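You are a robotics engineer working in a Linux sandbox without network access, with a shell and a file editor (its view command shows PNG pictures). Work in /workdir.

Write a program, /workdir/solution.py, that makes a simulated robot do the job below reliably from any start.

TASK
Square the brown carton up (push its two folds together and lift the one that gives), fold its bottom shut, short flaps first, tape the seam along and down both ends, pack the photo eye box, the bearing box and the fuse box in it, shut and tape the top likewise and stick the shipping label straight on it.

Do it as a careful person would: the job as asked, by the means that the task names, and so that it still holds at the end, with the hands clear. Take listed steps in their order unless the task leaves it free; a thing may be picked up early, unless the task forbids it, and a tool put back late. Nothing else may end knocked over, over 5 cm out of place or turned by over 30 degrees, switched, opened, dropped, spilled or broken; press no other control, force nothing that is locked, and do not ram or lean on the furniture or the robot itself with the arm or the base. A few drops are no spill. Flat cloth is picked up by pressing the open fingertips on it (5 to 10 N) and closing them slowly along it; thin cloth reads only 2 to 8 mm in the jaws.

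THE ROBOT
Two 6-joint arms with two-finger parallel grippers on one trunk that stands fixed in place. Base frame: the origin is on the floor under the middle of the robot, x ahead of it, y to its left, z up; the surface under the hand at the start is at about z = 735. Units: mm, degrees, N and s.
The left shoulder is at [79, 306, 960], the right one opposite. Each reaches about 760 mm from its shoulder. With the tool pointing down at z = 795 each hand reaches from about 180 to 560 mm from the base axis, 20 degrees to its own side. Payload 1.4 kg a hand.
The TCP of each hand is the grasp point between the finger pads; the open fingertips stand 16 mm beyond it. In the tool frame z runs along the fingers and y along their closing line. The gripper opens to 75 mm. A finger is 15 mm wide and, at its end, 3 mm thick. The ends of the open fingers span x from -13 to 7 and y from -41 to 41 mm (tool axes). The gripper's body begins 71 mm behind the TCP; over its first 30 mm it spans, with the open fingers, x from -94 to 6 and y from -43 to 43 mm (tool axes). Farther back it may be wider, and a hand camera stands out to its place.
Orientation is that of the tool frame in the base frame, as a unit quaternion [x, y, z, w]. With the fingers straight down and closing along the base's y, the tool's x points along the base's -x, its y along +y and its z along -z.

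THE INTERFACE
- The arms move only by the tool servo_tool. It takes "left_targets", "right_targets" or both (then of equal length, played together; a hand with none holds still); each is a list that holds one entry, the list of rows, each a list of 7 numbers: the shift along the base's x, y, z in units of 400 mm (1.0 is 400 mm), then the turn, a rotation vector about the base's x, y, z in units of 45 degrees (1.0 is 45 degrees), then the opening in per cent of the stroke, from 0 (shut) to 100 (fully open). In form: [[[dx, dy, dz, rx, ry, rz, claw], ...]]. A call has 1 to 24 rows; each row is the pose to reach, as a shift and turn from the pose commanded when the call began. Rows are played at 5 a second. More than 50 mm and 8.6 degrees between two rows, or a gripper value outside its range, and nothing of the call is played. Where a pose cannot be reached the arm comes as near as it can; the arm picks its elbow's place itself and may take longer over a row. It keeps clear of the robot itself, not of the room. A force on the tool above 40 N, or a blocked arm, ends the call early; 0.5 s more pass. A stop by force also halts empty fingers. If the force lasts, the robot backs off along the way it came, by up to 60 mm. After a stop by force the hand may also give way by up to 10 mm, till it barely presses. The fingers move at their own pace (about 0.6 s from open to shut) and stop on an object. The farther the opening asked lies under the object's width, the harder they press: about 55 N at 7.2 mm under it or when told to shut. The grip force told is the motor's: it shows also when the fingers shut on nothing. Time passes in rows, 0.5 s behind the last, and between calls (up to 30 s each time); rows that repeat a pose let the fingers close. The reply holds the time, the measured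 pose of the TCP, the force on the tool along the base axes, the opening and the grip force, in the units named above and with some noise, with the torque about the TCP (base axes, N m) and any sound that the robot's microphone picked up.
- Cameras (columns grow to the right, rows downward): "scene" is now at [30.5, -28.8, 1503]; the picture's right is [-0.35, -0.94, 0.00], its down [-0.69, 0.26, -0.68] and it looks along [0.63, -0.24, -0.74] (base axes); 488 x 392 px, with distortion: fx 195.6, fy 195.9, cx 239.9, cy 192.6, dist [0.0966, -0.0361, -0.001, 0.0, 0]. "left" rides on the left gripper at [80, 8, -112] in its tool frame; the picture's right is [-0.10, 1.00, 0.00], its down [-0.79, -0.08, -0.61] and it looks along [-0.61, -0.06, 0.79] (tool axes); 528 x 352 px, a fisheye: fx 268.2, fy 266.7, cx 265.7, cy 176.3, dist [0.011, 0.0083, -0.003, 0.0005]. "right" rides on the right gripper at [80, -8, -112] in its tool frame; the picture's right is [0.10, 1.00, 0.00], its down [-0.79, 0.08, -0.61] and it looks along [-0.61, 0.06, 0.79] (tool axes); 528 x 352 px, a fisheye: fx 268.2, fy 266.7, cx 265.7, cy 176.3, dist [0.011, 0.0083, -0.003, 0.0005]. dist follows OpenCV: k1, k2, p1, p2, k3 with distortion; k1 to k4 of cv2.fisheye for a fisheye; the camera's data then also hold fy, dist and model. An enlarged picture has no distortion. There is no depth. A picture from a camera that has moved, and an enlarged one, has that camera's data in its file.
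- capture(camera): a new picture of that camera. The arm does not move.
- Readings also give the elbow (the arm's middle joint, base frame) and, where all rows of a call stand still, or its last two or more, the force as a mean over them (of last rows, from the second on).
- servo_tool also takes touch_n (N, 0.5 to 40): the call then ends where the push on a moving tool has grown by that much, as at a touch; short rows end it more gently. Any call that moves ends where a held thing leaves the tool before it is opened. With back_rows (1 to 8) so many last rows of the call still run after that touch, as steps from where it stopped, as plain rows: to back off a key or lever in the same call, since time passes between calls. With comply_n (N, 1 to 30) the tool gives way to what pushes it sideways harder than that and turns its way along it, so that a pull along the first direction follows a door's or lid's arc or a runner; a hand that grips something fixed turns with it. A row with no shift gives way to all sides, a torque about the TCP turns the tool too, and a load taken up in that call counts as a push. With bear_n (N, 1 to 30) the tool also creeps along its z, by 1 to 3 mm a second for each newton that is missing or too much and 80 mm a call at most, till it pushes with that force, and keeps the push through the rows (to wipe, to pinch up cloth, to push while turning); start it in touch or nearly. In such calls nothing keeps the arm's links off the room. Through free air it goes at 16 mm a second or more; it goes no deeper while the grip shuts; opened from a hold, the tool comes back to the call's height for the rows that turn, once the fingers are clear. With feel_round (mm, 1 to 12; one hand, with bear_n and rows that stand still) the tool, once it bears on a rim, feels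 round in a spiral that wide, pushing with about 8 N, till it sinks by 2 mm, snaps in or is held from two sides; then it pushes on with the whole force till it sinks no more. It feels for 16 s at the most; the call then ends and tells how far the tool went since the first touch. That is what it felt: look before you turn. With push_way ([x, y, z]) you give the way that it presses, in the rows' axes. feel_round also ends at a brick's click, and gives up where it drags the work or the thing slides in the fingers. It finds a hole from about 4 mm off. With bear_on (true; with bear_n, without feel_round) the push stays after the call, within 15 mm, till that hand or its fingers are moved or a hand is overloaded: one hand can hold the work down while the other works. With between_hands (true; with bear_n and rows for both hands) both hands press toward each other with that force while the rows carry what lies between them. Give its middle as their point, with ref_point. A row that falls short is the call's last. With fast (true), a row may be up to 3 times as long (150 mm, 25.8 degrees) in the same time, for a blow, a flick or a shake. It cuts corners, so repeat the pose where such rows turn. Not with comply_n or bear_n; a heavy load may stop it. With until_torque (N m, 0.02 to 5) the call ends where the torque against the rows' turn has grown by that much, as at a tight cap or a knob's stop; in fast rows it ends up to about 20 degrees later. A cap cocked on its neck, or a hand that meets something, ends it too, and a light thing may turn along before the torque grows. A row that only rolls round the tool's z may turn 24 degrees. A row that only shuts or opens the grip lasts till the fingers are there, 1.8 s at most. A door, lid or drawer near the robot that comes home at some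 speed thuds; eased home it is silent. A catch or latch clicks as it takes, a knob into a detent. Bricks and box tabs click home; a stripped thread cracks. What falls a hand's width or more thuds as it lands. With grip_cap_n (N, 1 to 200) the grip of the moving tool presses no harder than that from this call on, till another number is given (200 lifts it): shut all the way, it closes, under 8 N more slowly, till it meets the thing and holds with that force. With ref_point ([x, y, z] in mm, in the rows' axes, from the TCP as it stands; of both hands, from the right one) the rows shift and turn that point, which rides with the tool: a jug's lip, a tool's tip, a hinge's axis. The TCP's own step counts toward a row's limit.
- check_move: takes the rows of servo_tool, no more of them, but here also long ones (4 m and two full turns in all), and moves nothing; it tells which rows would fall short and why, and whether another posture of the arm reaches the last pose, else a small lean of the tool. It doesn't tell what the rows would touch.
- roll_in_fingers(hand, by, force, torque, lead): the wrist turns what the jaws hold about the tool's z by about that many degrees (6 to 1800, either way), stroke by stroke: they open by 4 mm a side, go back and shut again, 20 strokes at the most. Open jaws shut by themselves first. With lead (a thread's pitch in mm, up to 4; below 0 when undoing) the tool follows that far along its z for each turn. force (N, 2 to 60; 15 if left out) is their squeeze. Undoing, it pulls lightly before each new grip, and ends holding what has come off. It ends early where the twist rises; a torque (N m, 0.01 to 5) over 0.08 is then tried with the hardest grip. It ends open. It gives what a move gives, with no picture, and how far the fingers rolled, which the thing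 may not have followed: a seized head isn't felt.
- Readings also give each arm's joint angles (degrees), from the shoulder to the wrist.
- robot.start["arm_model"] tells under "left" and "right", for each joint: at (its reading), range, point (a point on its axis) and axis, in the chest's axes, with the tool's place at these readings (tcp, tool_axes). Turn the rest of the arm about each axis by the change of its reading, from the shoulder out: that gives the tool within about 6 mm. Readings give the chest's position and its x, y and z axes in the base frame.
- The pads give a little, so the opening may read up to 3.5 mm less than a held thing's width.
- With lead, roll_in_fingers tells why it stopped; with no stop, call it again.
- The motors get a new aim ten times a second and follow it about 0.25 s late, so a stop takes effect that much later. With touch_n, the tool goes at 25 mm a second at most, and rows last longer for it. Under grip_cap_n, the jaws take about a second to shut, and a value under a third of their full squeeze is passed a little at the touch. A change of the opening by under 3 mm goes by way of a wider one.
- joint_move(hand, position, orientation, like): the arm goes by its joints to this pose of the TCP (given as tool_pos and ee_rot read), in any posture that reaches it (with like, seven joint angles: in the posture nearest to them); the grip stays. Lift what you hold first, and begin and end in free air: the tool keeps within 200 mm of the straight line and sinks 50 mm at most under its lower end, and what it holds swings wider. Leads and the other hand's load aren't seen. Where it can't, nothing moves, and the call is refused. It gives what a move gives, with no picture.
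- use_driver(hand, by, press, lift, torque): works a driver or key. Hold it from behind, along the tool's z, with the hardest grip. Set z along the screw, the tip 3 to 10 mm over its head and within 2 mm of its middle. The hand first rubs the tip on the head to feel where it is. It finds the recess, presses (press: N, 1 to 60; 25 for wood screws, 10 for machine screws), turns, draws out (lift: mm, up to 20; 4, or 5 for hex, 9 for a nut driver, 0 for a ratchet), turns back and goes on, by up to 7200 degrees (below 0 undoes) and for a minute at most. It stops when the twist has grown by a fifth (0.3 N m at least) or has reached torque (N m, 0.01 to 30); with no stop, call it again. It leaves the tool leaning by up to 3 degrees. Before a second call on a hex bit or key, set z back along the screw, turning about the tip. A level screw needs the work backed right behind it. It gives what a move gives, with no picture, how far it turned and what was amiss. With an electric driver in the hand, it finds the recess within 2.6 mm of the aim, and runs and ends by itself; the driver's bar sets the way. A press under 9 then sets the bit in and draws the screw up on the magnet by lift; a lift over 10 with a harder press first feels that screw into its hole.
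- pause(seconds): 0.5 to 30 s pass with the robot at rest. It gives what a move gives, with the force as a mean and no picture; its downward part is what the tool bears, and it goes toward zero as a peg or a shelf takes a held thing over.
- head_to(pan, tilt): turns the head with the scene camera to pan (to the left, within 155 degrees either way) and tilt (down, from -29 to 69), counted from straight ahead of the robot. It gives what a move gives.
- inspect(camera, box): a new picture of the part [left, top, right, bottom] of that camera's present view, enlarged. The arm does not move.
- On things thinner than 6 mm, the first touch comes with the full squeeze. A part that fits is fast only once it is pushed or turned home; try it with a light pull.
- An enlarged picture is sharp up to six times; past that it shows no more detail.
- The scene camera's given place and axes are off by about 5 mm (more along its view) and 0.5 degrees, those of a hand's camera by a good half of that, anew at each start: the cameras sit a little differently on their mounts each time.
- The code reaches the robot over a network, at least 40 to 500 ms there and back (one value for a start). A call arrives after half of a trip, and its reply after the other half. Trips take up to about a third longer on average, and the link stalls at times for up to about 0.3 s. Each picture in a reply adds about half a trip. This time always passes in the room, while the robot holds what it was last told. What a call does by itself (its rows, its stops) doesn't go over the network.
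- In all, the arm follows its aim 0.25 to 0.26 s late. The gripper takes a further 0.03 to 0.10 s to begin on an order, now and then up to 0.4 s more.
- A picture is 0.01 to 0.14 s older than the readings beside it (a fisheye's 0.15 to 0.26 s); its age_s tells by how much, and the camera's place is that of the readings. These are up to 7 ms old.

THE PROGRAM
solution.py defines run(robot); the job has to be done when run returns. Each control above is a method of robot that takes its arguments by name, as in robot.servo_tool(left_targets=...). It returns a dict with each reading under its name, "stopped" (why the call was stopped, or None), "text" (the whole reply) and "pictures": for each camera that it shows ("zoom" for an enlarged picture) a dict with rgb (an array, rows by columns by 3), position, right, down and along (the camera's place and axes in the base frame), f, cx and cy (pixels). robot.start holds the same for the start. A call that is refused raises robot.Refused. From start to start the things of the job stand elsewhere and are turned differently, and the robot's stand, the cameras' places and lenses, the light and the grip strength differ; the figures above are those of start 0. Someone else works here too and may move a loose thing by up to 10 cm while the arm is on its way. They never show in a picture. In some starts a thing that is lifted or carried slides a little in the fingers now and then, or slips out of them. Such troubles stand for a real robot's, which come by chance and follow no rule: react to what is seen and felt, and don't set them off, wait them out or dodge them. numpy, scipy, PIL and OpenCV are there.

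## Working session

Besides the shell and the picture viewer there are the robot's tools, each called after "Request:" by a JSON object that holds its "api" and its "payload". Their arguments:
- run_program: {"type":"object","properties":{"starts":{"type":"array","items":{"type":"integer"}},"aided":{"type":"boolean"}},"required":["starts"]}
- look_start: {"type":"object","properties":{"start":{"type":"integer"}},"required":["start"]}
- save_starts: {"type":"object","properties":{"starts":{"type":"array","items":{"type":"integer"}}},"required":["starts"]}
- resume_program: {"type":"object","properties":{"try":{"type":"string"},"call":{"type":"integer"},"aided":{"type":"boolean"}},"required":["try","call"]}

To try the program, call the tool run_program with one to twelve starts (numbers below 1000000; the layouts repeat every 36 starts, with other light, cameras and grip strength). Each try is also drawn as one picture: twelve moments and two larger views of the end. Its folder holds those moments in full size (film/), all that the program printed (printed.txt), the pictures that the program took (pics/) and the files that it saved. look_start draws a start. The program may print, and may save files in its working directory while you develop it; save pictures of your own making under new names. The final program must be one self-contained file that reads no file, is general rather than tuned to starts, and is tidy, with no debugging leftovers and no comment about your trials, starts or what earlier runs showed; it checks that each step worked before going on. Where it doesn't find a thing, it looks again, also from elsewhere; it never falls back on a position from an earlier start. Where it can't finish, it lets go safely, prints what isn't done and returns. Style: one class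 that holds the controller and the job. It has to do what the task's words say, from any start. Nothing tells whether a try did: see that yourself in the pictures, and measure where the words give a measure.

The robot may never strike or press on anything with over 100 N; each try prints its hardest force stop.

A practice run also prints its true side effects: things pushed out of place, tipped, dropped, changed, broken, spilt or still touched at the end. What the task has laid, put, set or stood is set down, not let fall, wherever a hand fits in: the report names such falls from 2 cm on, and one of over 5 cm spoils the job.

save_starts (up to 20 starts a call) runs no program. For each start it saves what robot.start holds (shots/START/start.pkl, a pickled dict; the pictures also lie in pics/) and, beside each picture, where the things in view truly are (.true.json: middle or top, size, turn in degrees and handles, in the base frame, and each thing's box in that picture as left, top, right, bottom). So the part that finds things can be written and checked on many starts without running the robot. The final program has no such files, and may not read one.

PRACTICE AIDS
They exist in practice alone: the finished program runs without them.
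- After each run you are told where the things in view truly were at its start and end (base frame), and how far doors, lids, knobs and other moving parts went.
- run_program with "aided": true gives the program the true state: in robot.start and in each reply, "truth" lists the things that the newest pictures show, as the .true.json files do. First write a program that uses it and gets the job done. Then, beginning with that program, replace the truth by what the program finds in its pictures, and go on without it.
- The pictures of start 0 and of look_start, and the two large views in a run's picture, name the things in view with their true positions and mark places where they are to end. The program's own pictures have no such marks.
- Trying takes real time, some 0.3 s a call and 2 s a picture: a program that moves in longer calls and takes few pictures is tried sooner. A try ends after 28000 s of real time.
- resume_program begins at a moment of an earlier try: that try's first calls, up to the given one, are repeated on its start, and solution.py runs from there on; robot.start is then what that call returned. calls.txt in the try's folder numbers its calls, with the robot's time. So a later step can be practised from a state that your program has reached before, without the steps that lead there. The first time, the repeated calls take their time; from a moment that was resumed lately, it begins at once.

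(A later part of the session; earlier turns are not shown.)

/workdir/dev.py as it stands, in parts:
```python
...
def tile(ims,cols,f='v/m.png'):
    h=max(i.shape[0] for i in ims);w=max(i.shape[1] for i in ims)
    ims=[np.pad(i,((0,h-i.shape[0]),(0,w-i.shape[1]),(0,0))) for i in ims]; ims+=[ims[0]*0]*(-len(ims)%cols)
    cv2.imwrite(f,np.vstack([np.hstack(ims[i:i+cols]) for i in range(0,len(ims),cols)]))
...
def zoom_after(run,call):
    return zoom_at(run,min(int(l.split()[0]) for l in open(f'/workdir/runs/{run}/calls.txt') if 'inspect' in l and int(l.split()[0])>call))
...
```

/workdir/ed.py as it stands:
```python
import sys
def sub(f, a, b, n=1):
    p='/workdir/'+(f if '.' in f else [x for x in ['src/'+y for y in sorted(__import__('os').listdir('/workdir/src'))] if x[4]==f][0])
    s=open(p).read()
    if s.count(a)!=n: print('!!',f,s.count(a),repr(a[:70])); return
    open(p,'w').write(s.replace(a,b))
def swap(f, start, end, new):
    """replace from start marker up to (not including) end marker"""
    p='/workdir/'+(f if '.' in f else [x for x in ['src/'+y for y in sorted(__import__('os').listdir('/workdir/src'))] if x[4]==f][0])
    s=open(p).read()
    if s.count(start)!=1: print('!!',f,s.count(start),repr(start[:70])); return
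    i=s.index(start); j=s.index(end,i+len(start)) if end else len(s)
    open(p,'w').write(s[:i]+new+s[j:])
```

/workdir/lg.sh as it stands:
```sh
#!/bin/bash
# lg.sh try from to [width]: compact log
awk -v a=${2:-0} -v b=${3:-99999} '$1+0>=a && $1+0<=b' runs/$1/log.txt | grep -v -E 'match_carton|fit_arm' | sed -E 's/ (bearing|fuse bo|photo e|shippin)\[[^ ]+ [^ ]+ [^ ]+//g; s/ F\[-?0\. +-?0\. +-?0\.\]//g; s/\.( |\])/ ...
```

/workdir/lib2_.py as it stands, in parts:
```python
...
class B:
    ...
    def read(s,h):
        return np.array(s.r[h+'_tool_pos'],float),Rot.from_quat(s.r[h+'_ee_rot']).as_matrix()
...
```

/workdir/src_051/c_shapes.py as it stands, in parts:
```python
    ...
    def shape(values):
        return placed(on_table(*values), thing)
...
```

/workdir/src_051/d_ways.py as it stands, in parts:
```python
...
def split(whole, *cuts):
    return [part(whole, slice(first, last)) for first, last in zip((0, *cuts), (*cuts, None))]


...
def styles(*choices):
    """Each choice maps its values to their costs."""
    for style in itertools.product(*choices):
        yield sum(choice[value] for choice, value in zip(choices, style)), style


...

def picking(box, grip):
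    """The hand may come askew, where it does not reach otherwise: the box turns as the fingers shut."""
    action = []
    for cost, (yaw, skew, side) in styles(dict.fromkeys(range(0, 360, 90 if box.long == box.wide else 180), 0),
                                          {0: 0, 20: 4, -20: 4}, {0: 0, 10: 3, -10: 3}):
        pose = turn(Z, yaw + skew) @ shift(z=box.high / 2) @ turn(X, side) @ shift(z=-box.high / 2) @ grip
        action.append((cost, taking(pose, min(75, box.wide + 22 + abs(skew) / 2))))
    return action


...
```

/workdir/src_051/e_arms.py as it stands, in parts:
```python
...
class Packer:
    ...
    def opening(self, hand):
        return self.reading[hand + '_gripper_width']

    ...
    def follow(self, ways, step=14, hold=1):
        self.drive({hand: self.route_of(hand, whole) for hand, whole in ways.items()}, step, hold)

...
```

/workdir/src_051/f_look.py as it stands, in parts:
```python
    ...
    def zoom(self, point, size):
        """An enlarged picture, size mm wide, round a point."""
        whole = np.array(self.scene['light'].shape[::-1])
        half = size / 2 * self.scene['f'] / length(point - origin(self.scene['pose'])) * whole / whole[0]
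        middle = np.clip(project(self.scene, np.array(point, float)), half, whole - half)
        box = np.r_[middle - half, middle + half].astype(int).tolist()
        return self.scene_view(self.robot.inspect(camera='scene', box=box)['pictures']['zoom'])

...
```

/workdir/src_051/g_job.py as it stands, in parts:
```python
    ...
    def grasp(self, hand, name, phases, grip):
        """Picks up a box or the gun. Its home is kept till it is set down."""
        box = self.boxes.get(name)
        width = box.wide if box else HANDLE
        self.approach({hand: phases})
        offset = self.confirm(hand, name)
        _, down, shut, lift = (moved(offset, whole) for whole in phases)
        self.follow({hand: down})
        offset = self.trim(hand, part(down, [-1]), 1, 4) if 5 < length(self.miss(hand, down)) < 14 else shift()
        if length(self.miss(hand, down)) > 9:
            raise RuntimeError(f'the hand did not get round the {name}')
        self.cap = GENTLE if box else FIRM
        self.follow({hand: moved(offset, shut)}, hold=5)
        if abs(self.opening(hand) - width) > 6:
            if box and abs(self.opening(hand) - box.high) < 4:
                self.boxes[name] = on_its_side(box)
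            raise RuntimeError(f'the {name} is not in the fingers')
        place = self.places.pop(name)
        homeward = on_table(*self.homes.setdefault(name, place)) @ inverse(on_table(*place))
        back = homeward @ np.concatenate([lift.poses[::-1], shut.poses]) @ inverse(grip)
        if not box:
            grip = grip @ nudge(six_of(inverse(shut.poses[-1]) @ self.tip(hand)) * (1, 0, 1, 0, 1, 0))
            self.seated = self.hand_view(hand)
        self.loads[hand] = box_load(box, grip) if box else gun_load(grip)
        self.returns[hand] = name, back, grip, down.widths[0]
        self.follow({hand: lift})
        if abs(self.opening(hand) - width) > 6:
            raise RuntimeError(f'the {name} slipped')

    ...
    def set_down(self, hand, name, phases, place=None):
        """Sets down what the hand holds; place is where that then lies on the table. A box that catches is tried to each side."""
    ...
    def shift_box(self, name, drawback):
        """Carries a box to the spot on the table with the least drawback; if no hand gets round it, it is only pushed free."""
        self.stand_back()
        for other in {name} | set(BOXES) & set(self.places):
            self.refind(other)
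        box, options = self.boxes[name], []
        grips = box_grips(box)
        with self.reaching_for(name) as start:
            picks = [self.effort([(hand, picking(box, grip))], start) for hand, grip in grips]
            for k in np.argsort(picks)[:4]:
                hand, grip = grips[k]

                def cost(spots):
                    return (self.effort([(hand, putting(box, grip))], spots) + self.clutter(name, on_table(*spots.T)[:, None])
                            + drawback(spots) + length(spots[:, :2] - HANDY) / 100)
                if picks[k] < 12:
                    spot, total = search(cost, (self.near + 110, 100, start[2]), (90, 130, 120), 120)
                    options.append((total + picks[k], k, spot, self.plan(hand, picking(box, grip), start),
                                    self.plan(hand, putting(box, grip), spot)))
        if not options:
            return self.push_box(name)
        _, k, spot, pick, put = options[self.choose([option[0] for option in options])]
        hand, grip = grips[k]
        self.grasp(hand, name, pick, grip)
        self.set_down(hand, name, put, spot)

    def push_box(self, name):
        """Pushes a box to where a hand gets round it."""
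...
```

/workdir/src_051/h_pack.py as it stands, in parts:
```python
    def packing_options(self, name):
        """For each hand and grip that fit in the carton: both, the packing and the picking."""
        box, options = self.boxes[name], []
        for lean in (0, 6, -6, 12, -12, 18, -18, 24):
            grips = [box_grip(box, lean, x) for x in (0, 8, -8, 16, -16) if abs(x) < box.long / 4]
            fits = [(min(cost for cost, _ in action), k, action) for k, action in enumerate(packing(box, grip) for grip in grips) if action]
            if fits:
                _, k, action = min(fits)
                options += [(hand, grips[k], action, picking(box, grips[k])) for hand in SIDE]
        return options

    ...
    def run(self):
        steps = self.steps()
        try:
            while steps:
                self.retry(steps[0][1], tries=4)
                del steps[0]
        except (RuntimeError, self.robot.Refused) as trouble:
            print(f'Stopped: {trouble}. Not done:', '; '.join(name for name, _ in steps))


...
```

```bash
cd /workdir
cat > e2.py <<'E'
from ed import *
sub('d','''def picking(box, grip):
    """The hand may come askew, where it does not reach otherwise: the box turns as the fingers shut."""
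    action = []
    for cost, (yaw, skew, side) in styles(dict.fromkeys(range(0, 360, 90 if box.long == box.wide else 180), 0),
                                          {0: 0, 20: 4, -20: 4}, {0: 0, 10: 3, -10: 3}):
''','''def picking(box, grip, askew=True):
    """Where the hand does not reach otherwise, it may take the box askew; that will not do for packing it."""
    yaws = dict.fromkeys(range(0, 360, 90 if box.long == box.wide else 180), 0)
    skews, sides = ({0: 0, 20: 4, -20: 4}, {0: 0, 10: 3, -10: 3}) if askew else ({0: 0}, {0: 0})
    action = []
    for cost, (yaw, skew, side) in styles(yaws, skews, sides):
''')
sub('h','action, picking(box, grips[k]))','action, picking(box, grips[k], askew=False))')
sub('g','''        if abs(self.opening(hand) - width) > 6:
            if box and''','''        if not -6 < self.opening(hand) - width < 12:
            if box and''')
sub('g','''        self.follow({hand: lift})
        if abs(self.opening(hand) - width) > 6:''','''        self.follow({hand: lift})
        if self.opening(hand) < width - 6:''')
sub('g','''        if abs(self.opening(hand) - width) > 6:
            raise RuntimeError(f'the {name} slipped')
        if miss''','''        if self.opening(hand) < width / 2:
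            raise RuntimeError(f'the {name} slipped')
        if miss''')
sub('h','''        self.grasp(hand, name, pick, grip)
        self.set_down(hand, name, self.plan''','''        self.grasp(hand, name, pick, grip)
        if self.opening(hand) > self.boxes[name].wide + 4:
            raise RuntimeError(f'the {name} lies askew in the fingers')
        self.set_down(hand, name, self.plan''')
E
python e2.py
cat > fin.py <<'E'
from dev import *
ims=[]
for s in sys.argv[2].split(','):
    f=sorted(glob.glob(f'runs/{sys.argv[1]}_start{s}/pics/*zoom.png'))[-1]
    im=cv2.imread(f); h,w=im.shape[:2]
    if len(sys.argv)>3: im=im[int(h*.2):int(h*.8),int(w*.22):int(w*.78)]
    im=cv2.resize(im,(420,int(420*im.shape[0]/im.shape[1])),interpolation=cv2.INTER_AREA); cv2.putText(im,s,(4,18),0,.6,(0,0,255),2); ims.append(im)
tile(ims,4)
E
python fin.py 051 27,3,11,43,34,80,88,104,76,73,84
grep -h -E ' w(4[5-9]|5[0-9]|3[7-9]|4[0-4])$' runs/051_start*/log.txt | grep -E 'F\[ *-?0\. +-?0\. +-2' | awk '{print $NF}' | sort | uniq -c
```

```text
     12 w39
     13 w40
      3 w42
      1 w43
     33 w48
      1 w49
      1 w50
     30 w54
      1 w55
      2 w56
      2 w57
```

View /workdir/v/m.png

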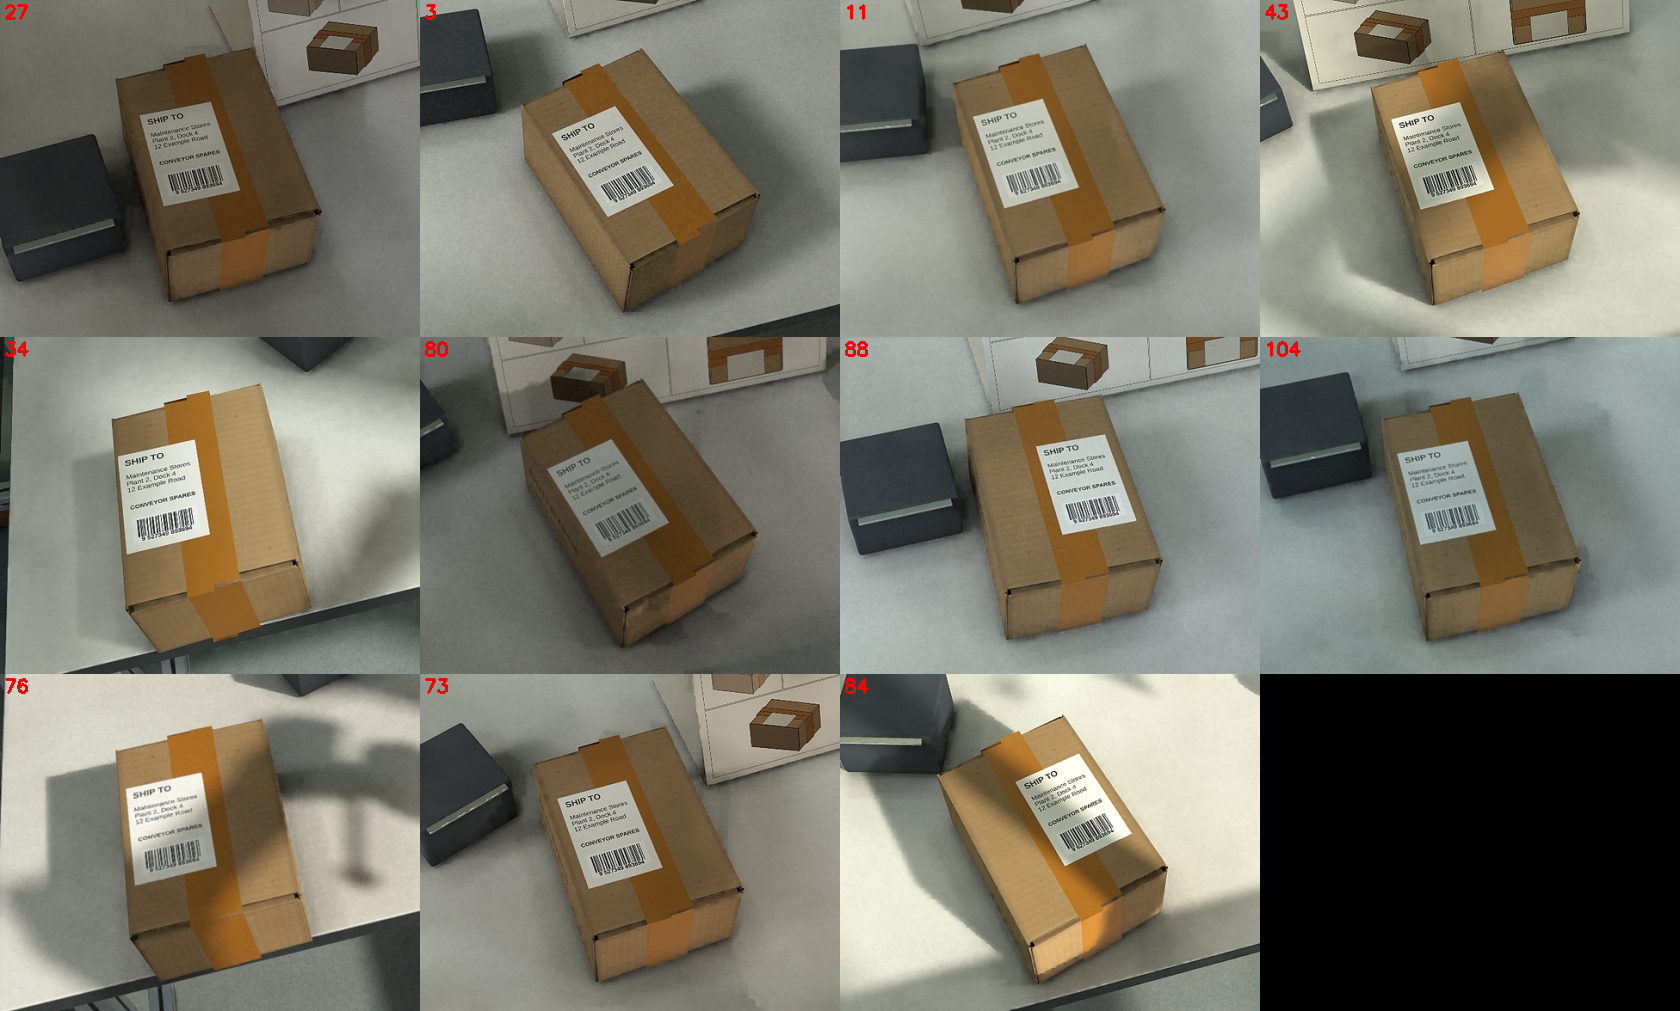

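```bash
cd /workdir; ls v | head -80; ls runs/051_start80/pics | head -20
```

```text
a.png
body.pkl
m.png
m2.png
000_left.json
000_left.png
000_right.json
000_right.png
000_scene.json
000_scene.png
004_scene.json
004_scene.png
005_zoom.json
005_zoom.png
006_zoom.json
006_zoom.png
007_zoom.json
007_zoom.png
008_zoom.json
008_zoom.png
009_zoom.json
009_zoom.png
010_zoom.json
010_zoom.png
```

```bash
cd /workdir; python - <<'E'
from dev import *
fs=sorted(glob.glob('runs/051_start80/pics/*zoom.png'))[2:9]
ims=[cv2.resize(cv2.imread(f),None,fx=.25,fy=.25,interpolation=cv2.INTER_AREA) for f in fs]
for f in fs:
    im=cv2.imread(f); print(f,im.shape,(im.mean()))
tile(ims,7)
E
```

```text
runs/051_start80/pics/007_zoom.png (392, 488, 3) 86.83691242890599
runs/051_start80/pics/008_zoom.png (392, 488, 3) 74.48946484331438
runs/051_start80/pics/009_zoom.png (392, 488, 3) 100.11595642355303
runs/051_start80/pics/010_zoom.png (392, 488, 3) 95.28564284320285
runs/051_start80/pics/011_zoom.png (392, 488, 3) 113.31556680049069
runs/051_start80/pics/012_zoom.png (392, 488, 3) 105.45853720586595
runs/051_start80/pics/013_zoom.png (392, 488, 3) 100.16226336846213
```

View /workdir/v/m.png

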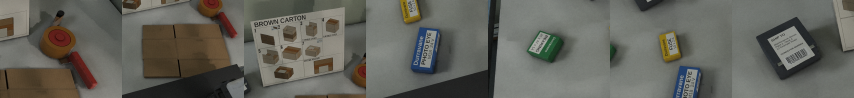

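```bash
cd /workdir; python -c "
import cv2
im=cv2.imread('runs/051_start80/pics/009_zoom.png'); cv2.imwrite('v/m.png',cv2.resize(im[30:380,20:440],None,fx=2.4,fy=2.4,interpolation=cv2.INTER_CUBIC))"
```

```text
(no output)
```

View /workdir/v/m.png

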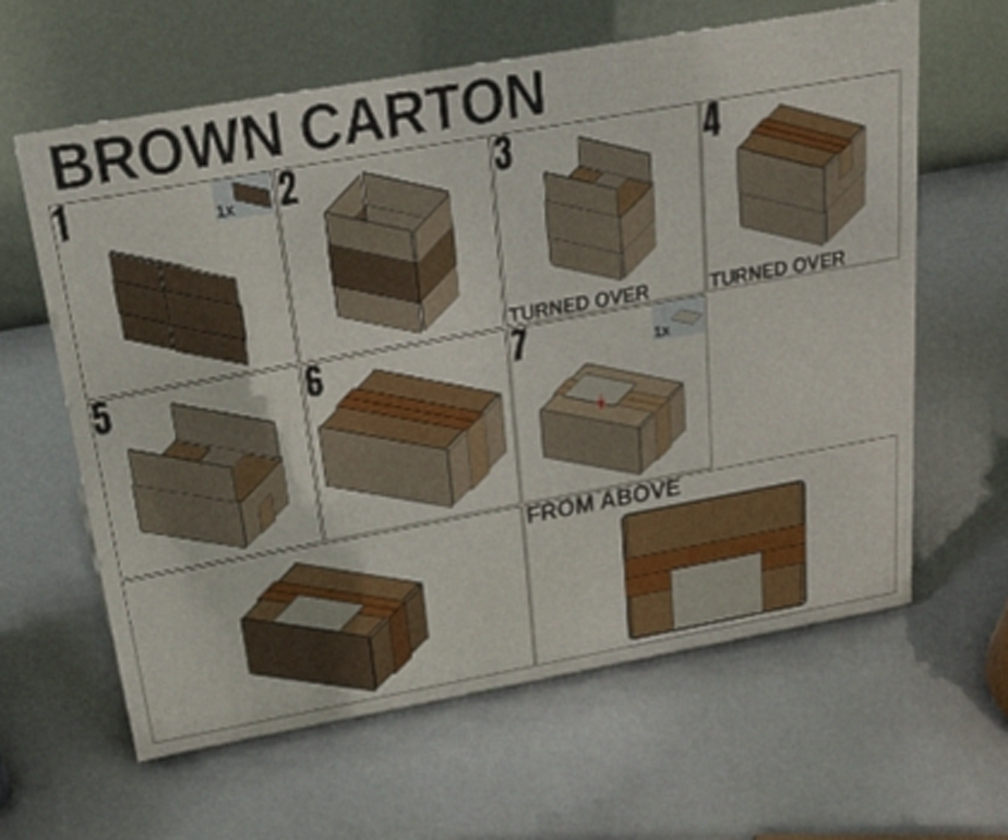

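```bash
cd /workdir; ./lg.sh 051_start73 272 366 200 | grep -E 'HIGH|====|F\[|measure' | cut -c1-190| head -30; python - <<'E'
from dev import *
ims=[]
for run,calls in (('051_start73',(277,318,340)),('051_start80',(293,315,340))):
    for c in calls: ims.append(cv2.imread(zoom_after(run,c)))
tile(ims,3)
E
```

```text
 277 728 65 l [355 -40 769] e[7 -15 11] F[0 0 -2] w48
 279 728 65 HIGH photo eye box q [-59.4 56.1 64.9 62.3 10 106 ] lag [-0 1.7 0.3 2.1 0.4 -0.2] local [10.3 14.8 44.7 -9.9 -13.9 178.6] Bw=92 bbf=90 brown c[341, 0, 792]y18t92 fbf=90 lbf=92 lw
 280 732 65 l [362 -38 769] e[3 -13 12] F[0 0 -2] w48
 281 736 65 l [347 -43 769] e[6 -13 12] F[0 0 -2] w48
 283 741 65 ==== 10 pack the bearing box
 286 751 65 measure: 0 [357.2 -73.1 18 ] Bw=92 brown c[341, 1, 787]y18t90
 298 776 66 ==== 10 pack the bearing box
 299 776 66 measure: 0 [356.9 -73.1 18 ] Bw=92 brown c[341, 1, 787]y18t90
 318 810 67 l [330 -114 763] e[5 -5 12] F[0 0 -2] w57
 320 810 67 HIGH bearing box q [-45.3 56.9 69.8 39.7 -22.6 -58.7] lag [-0 0.8 0.6 -0 -0.4 -0.1] local [-34.8 -37.3 40.5 -19.4 17.1 -3.2] Bw=92 bbf=90 brown c[341, 1, 787]y18t90 fbf=90 lbf=90
 321 815 67 l [323 -116 763] e[4 -5 10] F[0 0 -2] w57
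 323 820 67 ==== 11 pack the fuse box
 326 827 67 measure: 0 [358 -74.5 16.1] Bw=92 brown c[344, 1, 787]y16t90
 339 859 68 l [404 -93 756] e[-1 -3 7] F[0 0 -2] w40
 341 864 68 ==== 12 fold the short flaps of the top
 344 872 68 measure: 0 [357.8 -75.3 -163.6] Bw=92 brown c[344, 0, 787]y17t90
 349 889 69 r [286 -47 881] e[2 -3 1] F[-1 -1 0] w3
 353 898 69 measure: 0 [359.1 -76.8 -113.5] brown c[297, -49, 787]y67t90 lbf=90 lw=88
```

View /workdir/v/m.png

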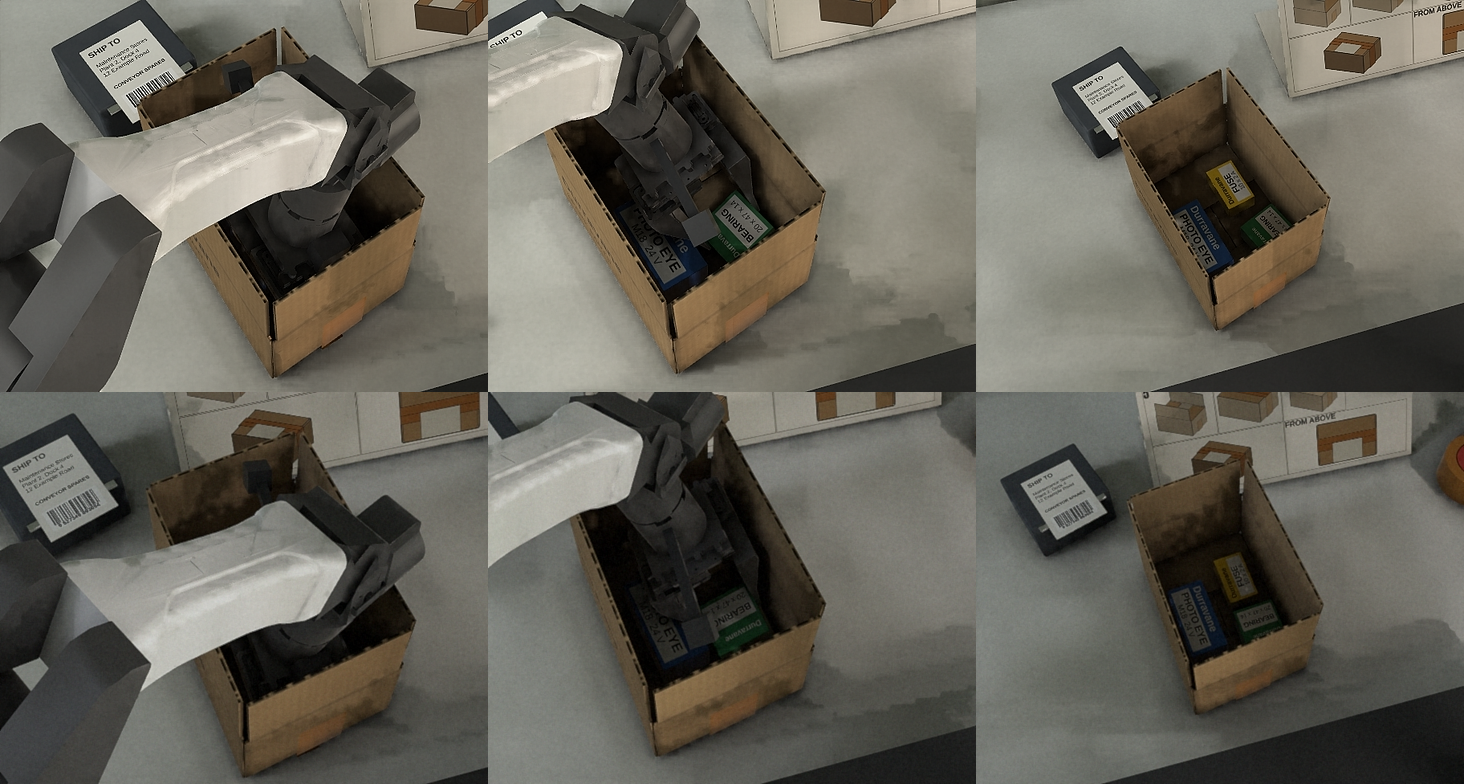

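```bash
cd /workdir; cat src/a_geo.py src/b_see.py src/c_shapes.py; python - <<'E'
import re,glob,collections
t=''.join(open(f).read() for f in sorted(glob.glob('/workdir/src/*.py')))
c=collections.Counter(re.findall(r'[A-Za-z_]\w*',t))
names=set(re.findall(r'def (\w+)',t))|set(re.findall(r'\b([A-Z][A-Z_]+)\b',t))|set(re.findall(r'self\.(\w+)',t))|set(re.findall(r'import (\w+)',t))
print([n for n in names if c[n]<2])
print(collections.Counter(min(len(l)//10*10,200) for l in t.split('\n') if len(l)>=120))
E
```

```text
"""Squares up a carton, tapes its bottom, packs three boxes, tapes its top and labels it.

Units are mm, degrees, N and s. Poses are 4 x 4 matrices in the base frame, and most functions
take stacks of them. A hand's pose is that of its fingertips.
"""
import itertools
import re
from collections import namedtuple
from contextlib import contextmanager, suppress

import cv2
import numpy as np
from scipy.ndimage import map_coordinates
from scipy.optimize import least_squares
from scipy.spatial.transform import Rotation

X, Y, Z = np.eye(3)
SIDE = {'left': 1, 'right': -1}
TABLE = 735.


# ---------------------------------------------------------------- geometry

def cos(degrees):
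    return np.cos(np.radians(degrees))


def sin(degrees):
    return np.sin(np.radians(degrees))


def bearing(x, y):
    return np.degrees(np.arctan2(y, x))


def wrap(angle, period=360):
    return (angle + period / 2) % period - period / 2


def length(vectors):
    return np.linalg.norm(vectors, axis=-1)


def shift(x=0., y=0., z=0.):
    pose = np.tile(np.eye(4), np.broadcast(x, y, z).shape + (1, 1))
    pose[..., 0, 3], pose[..., 1, 3], pose[..., 2, 3] = x, y, z
    return pose


def turn(axis, degrees):
    skew = np.zeros((4, 4))
    skew[:3, :3] = np.cross(np.eye(3), axis)
    return np.eye(4) + np.multiply.outer(sin(degrees), skew) + np.multiply.outer(1 - cos(degrees), skew @ skew)


def shear(degrees):
    return np.array([[1, sin(degrees), 0, 0], [0, cos(degrees), 0, 0], [0, 0, 1, 0], [0, 0, 0, 1]])


def nudge(six):
    """The pose given by a shift and a rotation vector."""
    pose = shift(*six[:3])
    pose[:3, :3] = Rotation.from_rotvec(six[3:], degrees=True).as_matrix()
    return pose


def six_of(pose):
    return np.r_[pose[:3, 3], Rotation.from_matrix(pose[:3, :3]).as_rotvec(degrees=True)]


def on_table(x, y, yaw):
    return shift(x, y, TABLE) @ turn(Z, yaw)


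def origin(pose):
    return pose[..., :3, 3]


def carry(pose, points):
    """Points given in the frame of a pose, in the frame that the pose is given in."""
    return points @ np.swapaxes(pose[..., :3, :3], -1, -2) + pose[..., None, :3, 3]


def direct(pose, vector):
    return (pose[..., :3, :3] @ np.asarray(vector, float)[..., None])[..., 0]


inverse = np.linalg.inv
DOWN = turn(Y, 180)


# ---------------------------------------------------------------- the arms

TIP = 16.                                            # fingertips beyond the TCP
UPPER_ARM, FOREARM, ELBOW_RISE, WRIST, HAND, HAND_OFFSET = 264., 245., 60., 74., 166.3 + TIP, 44.
JOINT_AXES = (Z, Y, Y, Y, Z, X)
JOINT_LOW = np.array([-148, -88, 18, -88, -88, -118.])
JOINT_HIGH = np.array([148, 118, 175, 88, 88, 118.])
STIFFNESS = np.radians([80, 80, 80, 10, 10, 10])     # N m a degree, of the motors
FLEX = np.array([0, .05, .05, .5, .4, 0])            # degrees a N m that the readings miss
MOST_LAG = 102.                                      # an arm that lags much more is taken for blocked
LINK_MASSES = np.array([1.4, 1., .45, .35, .65])
LINKS = (shift(), shift(20), shift(z=UPPER_ARM) @ turn(Y, -90), shift(FOREARM, 0, ELBOW_RISE), shift(WRIST), shift())
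LAST_LINK = shift(HAND, 0, -HAND_OFFSET) @ turn(Y, 90)


def arm_frames(hand, joints):
    """The poses of the six joints and of the fingertips."""
    frames = [shift(60, 300 * SIDE[hand], 960)]
    for link, axis, angle in zip(LINKS, JOINT_AXES, np.moveaxis(joints, -1, 0)):
        frames.append(frames[-1] @ link @ turn(axis, angle))
    return frames[1:] + [frames[-1] @ LAST_LINK]


def solve_arm(hand, pose):
    """The joints for a pose, and how far they are from their limits (negative: out of reach)."""
    wrist = origin(pose @ inverse(LAST_LINK)) - [60, 300 * SIDE[hand], 960]
    yaw = bearing(wrist[..., 0], wrist[..., 1])
    local = turn(Z, -yaw) @ pose @ turn(Y, -90)
    pitch = wrap(bearing(local[..., 0, 0], -local[..., 2, 0]) - 60) + 60
    swing = np.degrees(np.arcsin(np.clip(local[..., 1, 0], -1, 1)))
    rest = turn(Z, -swing) @ turn(Y, -pitch) @ local
    out = length(wrist[..., :2]) - 20 - WRIST * cos(pitch)
    up = wrist[..., 2] + WRIST * sin(pitch)
    a, b, c = UPPER_ARM, np.hypot(FOREARM, ELBOW_RISE), np.hypot(out, up)
    shoulder = bearing(up, out) - np.degrees(np.arccos(np.clip((a * a + c * c - b * b) / (2 * a * c), -1, 1)))
    elbow = bearing(FOREARM, ELBOW_RISE) + np.degrees(np.arccos(np.clip((c * c - a * a - b * b) / (2 * a * b), -1, 1)))
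    roll = bearing(rest[..., 1, 1], rest[..., 2, 1])
    joints = np.stack([yaw, shoulder, elbow, pitch - shoulder - elbow + 90, swing, roll], -1)
    room = np.minimum(joints - JOINT_LOW, JOINT_HIGH - joints).min(-1)
    return joints, np.minimum(room, (a + b - c) / 2)


def levers(frames):
    """The axes of the joints, and how far the fingertips move for a radian of each."""
    axes = np.stack([direct(frame, axis) for frame, axis in zip(frames, JOINT_AXES)], -2)
    return axes, np.cross(axes, np.stack([origin(frames[6]) - origin(frame) for frame in frames[:6]], -2))


def sag(frames):
    """How far the arm's own weight bends each joint beyond its reading."""
    at = [origin(frame) for frame in frames]
    centres = np.stack([(at[1] + at[2]) / 2, (at[2] + at[3]) / 2, at[4], origin(frames[5] @ shift(25)),
                        origin(frames[6] @ shift(-HAND_OFFSET, 0, -111))], -2)
    torques = []
    for k, (frame, axis) in enumerate(zip(frames, JOINT_AXES)):
        borne = slice(max(k - 1, 0), None)
        lever = LINK_MASSES[borne] @ (centres[..., borne, :] - at[k][..., None, :])
        torques.append((direct(frame, axis) * np.cross(lever, -9.81 * Z)).sum(-1))
    return np.stack(torques, -1) / 1000 * FLEX


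def true_pose(hand, joints, errors):
    """Where the fingertips are at these readings; errors holds six joint offsets and a shift."""
    bent = joints + errors[:6] + sag(arm_frames(hand, joints))
    return shift(*errors[6:9]) @ arm_frames(hand, bent)[-1]


# ---------------------------------------------------------------- pictures
# A shape is a list of convex parts, each a colour and its corner points.

# direction in the plane of log(R/B) and log(G/sqrt(RB)), its tolerance, and full strength
HUES = {'card': (2, 16, .46), 'blue': (180, 25, .6), 'green': (118, 28, .4), 'yellow': (19, 7, 1.),
        'amber': (8, 8, .8), 'red': (-22, 12, .65)}
BLEED = .35                                          # pixels by which blur widens a coloured thing


def view_of(picture):
    """A picture with its camera's pose and its colours set against the grey of the room."""
    logs = np.log(cv2.GaussianBlur(picture['rgb'].astype(np.float32), (0, 0), .7) + 6)
    red, green, blue = np.moveaxis(logs, -1, 0)
    chroma, light = red - blue + 1j * (green - (red + blue) / 2), np.exp(logs.mean(-1))
    grey = chroma[(abs(chroma - .03j) < .25) & (light > 40)]
    if grey.size:
        chroma -= np.median(grey.real) + 1j * np.median(grey.imag)
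    pose = np.eye(4)
    pose[:3] = np.column_stack([picture[key] for key in ('right', 'down', 'along', 'position')])
    return dict(picture, pose=pose, chroma=chroma, light=light, tints={})


def tint(view, colour):
    """How much each pixel has of a colour, from 0 to 1; white is on a scale of ratios with no ends."""
    if colour not in view['tints']:
        if colour == 'white':
            print_size = np.ones((1 + 2 * int(view['f'] / 350),) * 2, np.uint8)
            amount = np.log(cv2.morphologyEx(view['light'], cv2.MORPH_CLOSE, print_size)) / 1.3
        elif colour == 'black':
            amount = np.clip(2.2 - 3 * view['light'] / np.median(view['light']), 0, 1)
        else:
            hue, tolerance, strength = HUES[colour]
            along = view['chroma'] * np.exp(-1j * np.radians(hue))
            stray = abs(along.imag) - along.real * sin(tolerance)
            amount = np.clip(along.real / strength, 0, 1) * np.clip(1 - stray / .06, 0, 1)
        view['tints'][colour] = amount.astype(np.float32)
    return view['tints'][colour]


def project(view, points):
    x, y, z = np.moveaxis((points - origin(view['pose'])) @ view['pose'][:3, :3], -1, 0)
    off, k = np.hypot(x, y) + 1e-9, view.get('dist')
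    if view.get('model') == 'fisheye':
        angle = np.arctan2(off, z)
        radius = angle * np.polyval([*k[3::-1], 1], angle ** 2)
    else:
        radius = off / np.maximum(z, 1)
        if k is not None:
            radius = radius * np.polyval([k[1], k[0], 1], radius ** 2)
    return np.stack([view['cx'] + view['f'] * x * radius / off,
                     view['cy'] + view.get('fy', view['f']) * y * radius / off], -1)


def sample(image, pixels, outside=0.):
    return map_coordinates(image, [pixels[..., 1], pixels[..., 0]], order=1, cval=outside)


def outline(view, corners, spacing=4):
    """Points round the outline of a convex part, as weights of its corners."""
    rays = corners - origin(view['pose'])
    ahead = rays.mean(0)
    across = np.cross(ahead, view['pose'][:3, 1])
    flat = rays @ np.column_stack([across * length(ahead), np.cross(ahead, across)]) / (rays @ ahead)[:, None]
    ring = cv2.convexHull(flat.astype(np.float32), returnPoints=False)[:, 0]
    pixels, eye, weights = project(view, corners), np.eye(len(corners)), []
    for a, b in zip(ring, np.roll(ring, -1)):
        steps = 1 + int(min(length(pixels[a] - pixels[b]), 600) / spacing)
        weights.append(eye[a] + np.outer(np.arange(steps) / steps, eye[b] - eye[a]))
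    return np.concatenate(weights)


def paint(view, shape):
    """The pixels that a shape covers."""
    mask = np.zeros(view['light'].shape, np.uint8)
    for _, corners in shape:
        if view.get('model') == 'fisheye':
            ring = project(view, outline(view, corners, 15) @ corners)
        else:
            ring = cv2.convexHull(project(view, corners).astype(np.float32))
        cv2.fillPoly(mask, [np.round(ring * 16).astype(np.int32)], 1, shift=4)
    return mask


def agreement(view, shape):
    """Pixels of the right colour under a shape, less a share for those of a wrong one."""
    total = 0
    for colour in {colour for colour, _ in shape}:
        mask = paint(view, [part for part in shape if part[0] == colour])
        total += (cv2.mean(tint(view, colour), mask)[0] - .35) * cv2.countNonZero(mask)
    return total


def climb(score, start, steps, halvings=3):
    """Pattern search for the values with the best score."""
    best, top = np.array(start, float), score(start)
    for moves in (np.diag(steps)[np.nonzero(steps)] / 2 ** k for k in range(halvings + 1)):
        for _ in range(12):
            before = top
            for move in (*moves, *-moves):
                trial = score(best + move)
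                if trial > top:
                    best, top = best + move, trial
            if top == before:
                break
    return best, top


def find_edges(view, shape, reach):
    """Looks across a shape's outline for its colours' edges, up to reach pixels off.

    Gives a function that tells how far another view and shape miss them, and how many were sought.
    """
    mask, found, sought = paint(view, shape).astype(np.float32), [], 0
    offsets = np.arange(-reach - 2.5, reach + 2.6, .5)
    for colour, corners in shape:
        weights = outline(view, corners)
        ends = project(view, weights @ corners)
        along = np.roll(ends, -1, 0) - ends
        normals = along[:, ::-1] * [1, -1] / (length(along)[:, None] + 1e-9)
        weights = (weights + np.roll(weights, -1, 0)) / 2
        pixels = project(view, weights @ corners)
        free = (sample(mask, pixels + 2.5 * normals, 1.) < .2) & (length(along) > 1.5)
        weights, pixels, normals = weights[free], pixels[free], normals[free]
        profile = sample(tint(view, colour), pixels[:, None] + offsets[:, None] * normals[:, None], np.nan)
        sums = np.lib.stride_tricks.sliding_window_view(profile, 4, axis=1).mean(-1)
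        drop = np.nan_to_num(sums[:, :-5] - sums[:, 5:])
        at = 1 + (drop * (1 - .25 * abs(offsets[4:-4]) / reach))[:, 1:-1].argmax(1)
        before, peak, after = (drop[np.arange(len(at)), at + k] for k in (-1, 0, 1))
        off = offsets[at + 4] - BLEED + np.clip((after - before) / (4 * (2 * peak - before - after) + 1e-9), -.5, .5)
        good = peak > .25
        found.append((weights[good], (pixels + off[:, None] * normals)[good], normals[good]))
        sought += len(good)
    targets, normals = (np.concatenate([entry[k] for entry in found]) for k in (1, 2))

    def misses(view, shape):
        points = np.concatenate([entry[0] @ corners for entry, (_, corners) in zip(found, shape)])
        return ((project(view, points) - targets) * normals).sum(1)
    return misses, sought


def fit(model, start, spread, reaches=(8, 4, 2, 2)):
    """Fits values, known to be within about spread of start, so that outlines meet their edges.

    model(values) gives pairs of a view and a shape. The result is the values, the share of the
    outlines that was met, and the information matrix.
    """
    start, spread = np.array(start, float), np.array(spread, float)
    values = start
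    for reach in reaches:
        edges = [find_edges(view, shape, reach) for view, shape in model(values)]
        now, *beside = (np.concatenate([misses(*pair) for (misses, _), pair in zip(edges, model(values + step))])
                        for step in np.vstack([0 * spread, np.eye(len(spread)) * .01]))
        slopes, missed = (np.array(beside) - now) / .01, now
        for scale in np.geomspace(reach, max(.4, reach / 6), 5):
            weighted = slopes / (1 + (missed / scale) ** 2) / max(1, reach / 4) ** 2
            information = weighted @ slopes.T
            step = np.linalg.solve(information + np.diag(spread ** -2), (start - values) / spread ** 2 - weighted @ now)
            missed = now + step @ slopes
        values = values + step
    return values, (abs(missed) < 1.3).sum() / max(sum(sought for _, sought in edges), 20), information


def from_above(view, image, height, xs, ys):
    """An image of a view, laid out on a level plane; rows go with xs and columns with ys."""
    return sample(image, project(view, np.stack(np.broadcast_arrays(xs[:, None], ys, height), -1)), np.nan)


def face(view, shape, reach=70):
    """The view turned so that the colours of a shape fall on those in the picture."""
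    score = 0
    for colour in {colour for colour, _ in shape} & set(HUES):
        mask = paint(view, [part for part in shape if part[0] == colour]).astype(np.float32)
        seen = np.pad(tint(view, colour) - .3, reach)
        score = score + cv2.matchTemplate(seen, mask, cv2.TM_CCORR) / np.sqrt(mask.sum() + 200)
    down, right = np.degrees((np.array(np.unravel_index(score.argmax(), score.shape)) - reach) / view['f'])
    return dict(view, pose=view['pose'] @ nudge([0, 0, 0, down, -right, 0]))


def locate(view, shape):
    """The pose of a hand's camera from a shape whose place is known, the share met and the information."""
    view = face(view, shape)
    values, share, information = fit(lambda six: [(dict(view, pose=view['pose'] @ nudge(six)), shape)], np.zeros(6),
                                     (15, 15, 15, 3, 3, 3), (20, 12, 8, 4, 2, 2))
    return view['pose'] @ nudge(values), share, information


# ---------------------------------------------------------------- the things of the job

BOARD, CARTON_LENGTH, CARTON_WIDTH, FLAP, SLOT = 3.4, 220., 150., 75., 2.6
HALF_HEIGHTS = (51., 47.5, 51., 47.5)               # of the walls; the long ones come first and third
UPRIGHT, UPSIDE_DOWN = 54.4, 126.                    # heights of the carton's middle on its bottom and on its open top
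FLAT = 2.2                                           # angle between the walls of the folded carton
Box = namedtuple('Box', 'colour long wide high weight berth')
BOXES = {'photo eye box': Box('blue', 98., 48., 38., 1., (0, 36)),
         'bearing box': Box('green', 54., 54., 30., 2.2, (-38, -35)),
         'fuse box': Box('yellow', 66., 40., 26., .5, (39, -33))}
LABEL_LENGTH, LABEL_WIDTH, FEEDER_HEIGHT = 114., 76., 75.


def block(xs, ys, zs):
    return np.array(list(itertools.product(xs, ys, zs)), float)


def drum(x, y, radius, zs, sides=24):
    angles = np.arange(sides) * 360 / sides
    return np.concatenate([np.column_stack([x + radius * cos(angles), y + radius * sin(angles), z + 0 * angles])
                           for z in zs])


def placed(pose, shape):
    return [(colour, carry(pose, corners)) for colour, corners in shape]


def carton_shape(corner=90., upper=(0, 0, 0, 0), lower=(0, 0, 0, 0)):
    """The carton round its middle, x along its length; corner is the angle between its walls."""
    parts, across = [], np.array([cos(corner), sin(corner), 0]) * CARTON_WIDTH / 2
    for k, half in enumerate(HALF_HEIGHTS):
        middle, width = (X * CARTON_LENGTH / 2, CARTON_WIDTH) if k % 2 else (-across, CARTON_LENGTH)
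        wall = turn(Z, 180 * (k // 2)) @ shift(*middle) @ turn(Z, corner * (k % 2))
        parts.append(carry(wall, block((-width / 2, width / 2), (-BOARD, 0), (-half, half))))
        flap = block((SLOT - width / 2, width / 2 - SLOT), (-BOARD, 0), (0, FLAP))
        parts.append(carry(wall @ shift(z=half) @ turn(X, -upper[k]), flap))
        parts.append(carry(wall @ turn(Y, 180) @ shift(z=half) @ turn(X, -lower[k]), flap))
    return [('card', corners) for corners in parts]


def lying_shape(corner):
    """The carton on its lower long wall, round that wall's middle; x points to the folding side."""
    rise = shift(cos(corner) * CARTON_WIDTH / 2, 0, BOARD + sin(corner) * CARTON_WIDTH / 2)
    return placed(rise @ turn(X, 90), carton_shape(corner))


OPEN, SHUT = (0, 0), (90, 90)                        # angles of a pair of flaps; first that of the left hand's flap
SPRUNG = 48                                          # angle of a flap that was held down and let go again


def standing(middle, short=OPEN, long=OPEN):
    """The carton with its upper flaps at these angles; middle is UPRIGHT or UPSIDE_DOWN."""
    upper = long[1], short[1], long[0], short[0]
    return placed(shift(z=middle), carton_shape(90, upper, [90 * (middle == UPRIGHT)] * 4))


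ON_END = placed(shift(z=CARTON_LENGTH / 2 + BOARD) @ turn(Y, 90), carton_shape(upper=[90] * 4))


def box_shape(box):
    return [(box.colour, block((-box.long / 2, box.long / 2), (-box.wide / 2, box.wide / 2), (0, box.high)))]


def on_its_side(box):
    return box._replace(wide=box.high, high=box.wide)


# x points from the free end of the label to its far end
LABEL = [('white', block((-LABEL_LENGTH / 2, LABEL_LENGTH / 2), (-LABEL_WIDTH / 2, LABEL_WIDTH / 2), [FEEDER_HEIGHT]))]


# The tape gun's x runs from its handle to its roller, and its z along the roller.
GUN_REST, HANDLE = 29., 22.                          # height of its middle when it lies on the table; width of its handle
ROLLER, ROLLER_RADIUS = np.array([141.5, -50.5, 0]), 12.
GUN = [('red', np.vstack([block((-150, -21.5), (-28.5, -7.5), (-14, 14)), block((-148, -23.5), (-26, -10), (-16, 16))])),
       ('amber', drum(38, 8.5, 53.5, (-24.4, 24.4))), ('black', drum(*ROLLER[:2], 11.5, (-25, 25), 12))]
GUN_FACE = np.vstack([block(np.arange(-16, 96, 1.5), np.arange(-30, 4, 1.5), [24.4]),       # of the roll and the handle
                      block(range(-36, -17), np.arange(-26, -9, 1.5), [15])])

LEAFLET_FACE = shift(-96.5) @ turn(Y, 29) @ turn(Y, -90)
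LEAFLET_PICTURES = np.array([[218, 151, 0], [228, 50, 0], [230, -50, 0], [232, -149, 0], [137, 150, 0], [140, 50, 0],
                             [130, -50, 0], [52, 100, 0], [58, -101, 0]], float)
LEAFLET = [('card', carry(LEAFLET_FACE, drum(x, y, 30, [0], 8))) for x, y, _ in LEAFLET_PICTURES]


def ring(x, y, z, middle=0):
    """Eight points round a rectangle."""
    return np.delete(block((middle - x, middle, middle + x), (-y, 0, y), [z]), 4, 0)


def box_marks(box):
    return [(box.colour, ring(box.long / 2 + beyond, box.wide / 2 + beyond, box.high), weight)
            for beyond, weight in ((-4, 1), (30, -1))]


# What to look for from above: a colour, points of the thing, and whether it shows there or not.
MARKS = {
    'carton': [('card', ring(173, 114, 10, 75), 1), ('card', ring(200, 140, 10, 75), -1)],
    'tape gun': [('amber', drum(38, 8.5, 46, [53], 8), .5), ('red', block((-135, -90, -45, 38), [-16], [45]), .5),
                 ('red', block((-135, -90), (-75, 40), [45]), -.5), ('amber', drum(38, 8.5, 95, [53], 8), -.5)],
    'label': [('white', ring(42, 28, FEEDER_HEIGHT), 1), ('white', block((0, 35, 70), (-49, 49), [FEEDER_HEIGHT]), -.75),
              ('white', block([72], (-20, 20), [FEEDER_HEIGHT]), -.25)],
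    'leaflet': [('card', carry(LEAFLET_FACE, LEAFLET_PICTURES), 1.3),
                ('card', carry(LEAFLET_FACE, LEAFLET_PICTURES + [0, -56, 0]), -.7),
                ('card', carry(LEAFLET_FACE, block((35, 70), (-175, -20, 20, 175), [0])), -.6)],
    **{name: box_marks(box) for name, box in BOXES.items()}}
SHAPES = {'tape gun': placed(shift(z=GUN_REST), GUN), 'label': LABEL, 'leaflet': LEAFLET}


def scan(view, marks, xs, ys, yaws):
    """How well marks fit at best within these ranges, up to about 1, and at which place (x, y, yaw)."""
    step, border = 4, 80
    xs, ys = (np.arange(low - step * border, high + step * border, step) for low, high in (xs, ys))
    maps = {(colour, z): from_above(view, cv2.blur(tint(view, colour), (3, 3)), TABLE + z, xs, ys)
            for colour, z in {(colour, round(z, -1)) for colour, points, _ in marks for z in points[:, 2]}}
    best = 0., (0., 0., 0.)
    for yaw in yaws:
        score = 0
        for colour, points, weight in marks:
            for x, y, z in carry(turn(Z, yaw), points):
                i, j = round(x / step), round(y / step)
                score = score + weight / len(points) * maps[colour, round(z, -1)][border + i:i - border, border + j:j - border]
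        i, j = np.unravel_index(np.nan_to_num(score).argmax(), score.shape)
        if score[i, j] > best[0]:
            best = score[i, j], (xs[border + i], ys[border + j], yaw)
    return best


def table_edges(view):
    """The x of the table's near edge, or of what hides it, and the y of its left edge."""
    def last_rise(light):
        rises = np.ma.masked_invalid(np.log(light[6:] / light[:-6]))
        strength = np.array([np.percentile(row.compressed(), 30) if row.count() > 15 else 0 for row in rises])
        return np.nonzero(strength >= min(.3, .7 * strength.max()))[0][-1]
    grey = np.where(tint(view, 'card') > .6, np.nan, view['light'])
    xs, ys = np.arange(120, 460, 2.), np.arange(620, 150, -2.)
    near = xs[last_rise(from_above(view, grey, TABLE, xs, np.arange(-450, 240, 6.)))]
    return near, ys[last_rise(from_above(view, grey, TABLE, np.arange(near + 30, 800, 6), ys).T)]


def settle(view, thing, place):
    """The place of a thing with this shape, refined in a close view, and how well it fits."""
    def shape(values):
        return placed(on_table(*values), thing)
    if thing is not LABEL:
        place = climb(lambda values: agreement(view, shape(values)), place, (6, 6, 6))[0]
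    return fit(lambda values: [(view, shape(values))], place, (10, 10, 10), (24, 12, 8, 4, 2, 2))[:2]


def slot_light(view, place):
    """How light the folded carton is where the slots between its flaps should be."""
    slots = carry(on_table(*place), block(range(32, 50, 2), np.r_[-120:-55:4, 58:120:4], [9]))
    return sample(view['light'], project(view, slots), 255).reshape(9, -1).mean(1).min()


['numpy', '__init__', 'TM_CCORR', 'TCP', 'RB', 'MORPH_CLOSE']
Counter({120: 82, 130: 18, 140: 4, 150: 1})
```

```bash
cd /workdir; sed -i 's/self.retry(steps\[0\]\[1\], tries=4)/self.retry(steps[0][1], tries=6)/' src/h_pack.py; ./mk.sh; (python sim.py "[26]" 1 9999 > /tmp/s26.txt 2>&1 &) ; python sim.py "[7]" 1 | tail -12; sleep 15; tail -10 /tmp/s26.txt
```

```text
built
 7 fold the long flaps an  8.6s r1 drag [375. -32.  17.] l1 l1 l0 r1 r2 r2
 7 lay it on end           3.2s l0 r0 tip [375. -32.  17.]
 7 set it upright          0.9s l1 r0 tip [375. -32.  17.]
 7 pack the photo eye box  9.0s BOX photo [293. 105.  43.] r1 r3
 7 pack the bearing box   12.0s r0 drag [355.  11.  40.] BOX beari [303. 246.  73.] l0 l2
 7 pack the fuse box       0.4s l0 l1
 7 fold the short flaps o  2.6s r0 drag [ 358.   10. -113.] l0 r1
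 7 fold the long flaps an  3.4s r0 drag [413. -54.  16.] l2 l1 l0 r1 r4 r4
 7 put the tape gun back   0.0s
 7 lay the label on        3.7s l0 r0 shove78 [ 436. -122.   16.] l0 r1
 7 press the label on      0.0s r0
7 done worst 4 fold the long flaps an rows 1746
26 set it upright          0.9s l1 r0 tip [ 338. -201.   -2.]
26 pack the photo eye box 14.5s l1 r0 shove78 [ 311. -143.    1.] l0 l5
26 pack the bearing box    0.3s l0 l3
26 pack the fuse box       0.4s r0 r1
26 fold the short flaps o  2.9s r0 drag [ 339. -182.  -98.] l0 r0
26 fold the long flaps an  5.9s r0 drag [ 339. -182.   -4.] r0 drag [ 473. -182.   -4.] l8 l4 l1 r1 r4 r4
26 put the tape gun back   0.0s
26 lay the label on        2.1s l0 r0
26 press the label on      0.0s r0
26 done worst 18 square the carton up rows 1616
```

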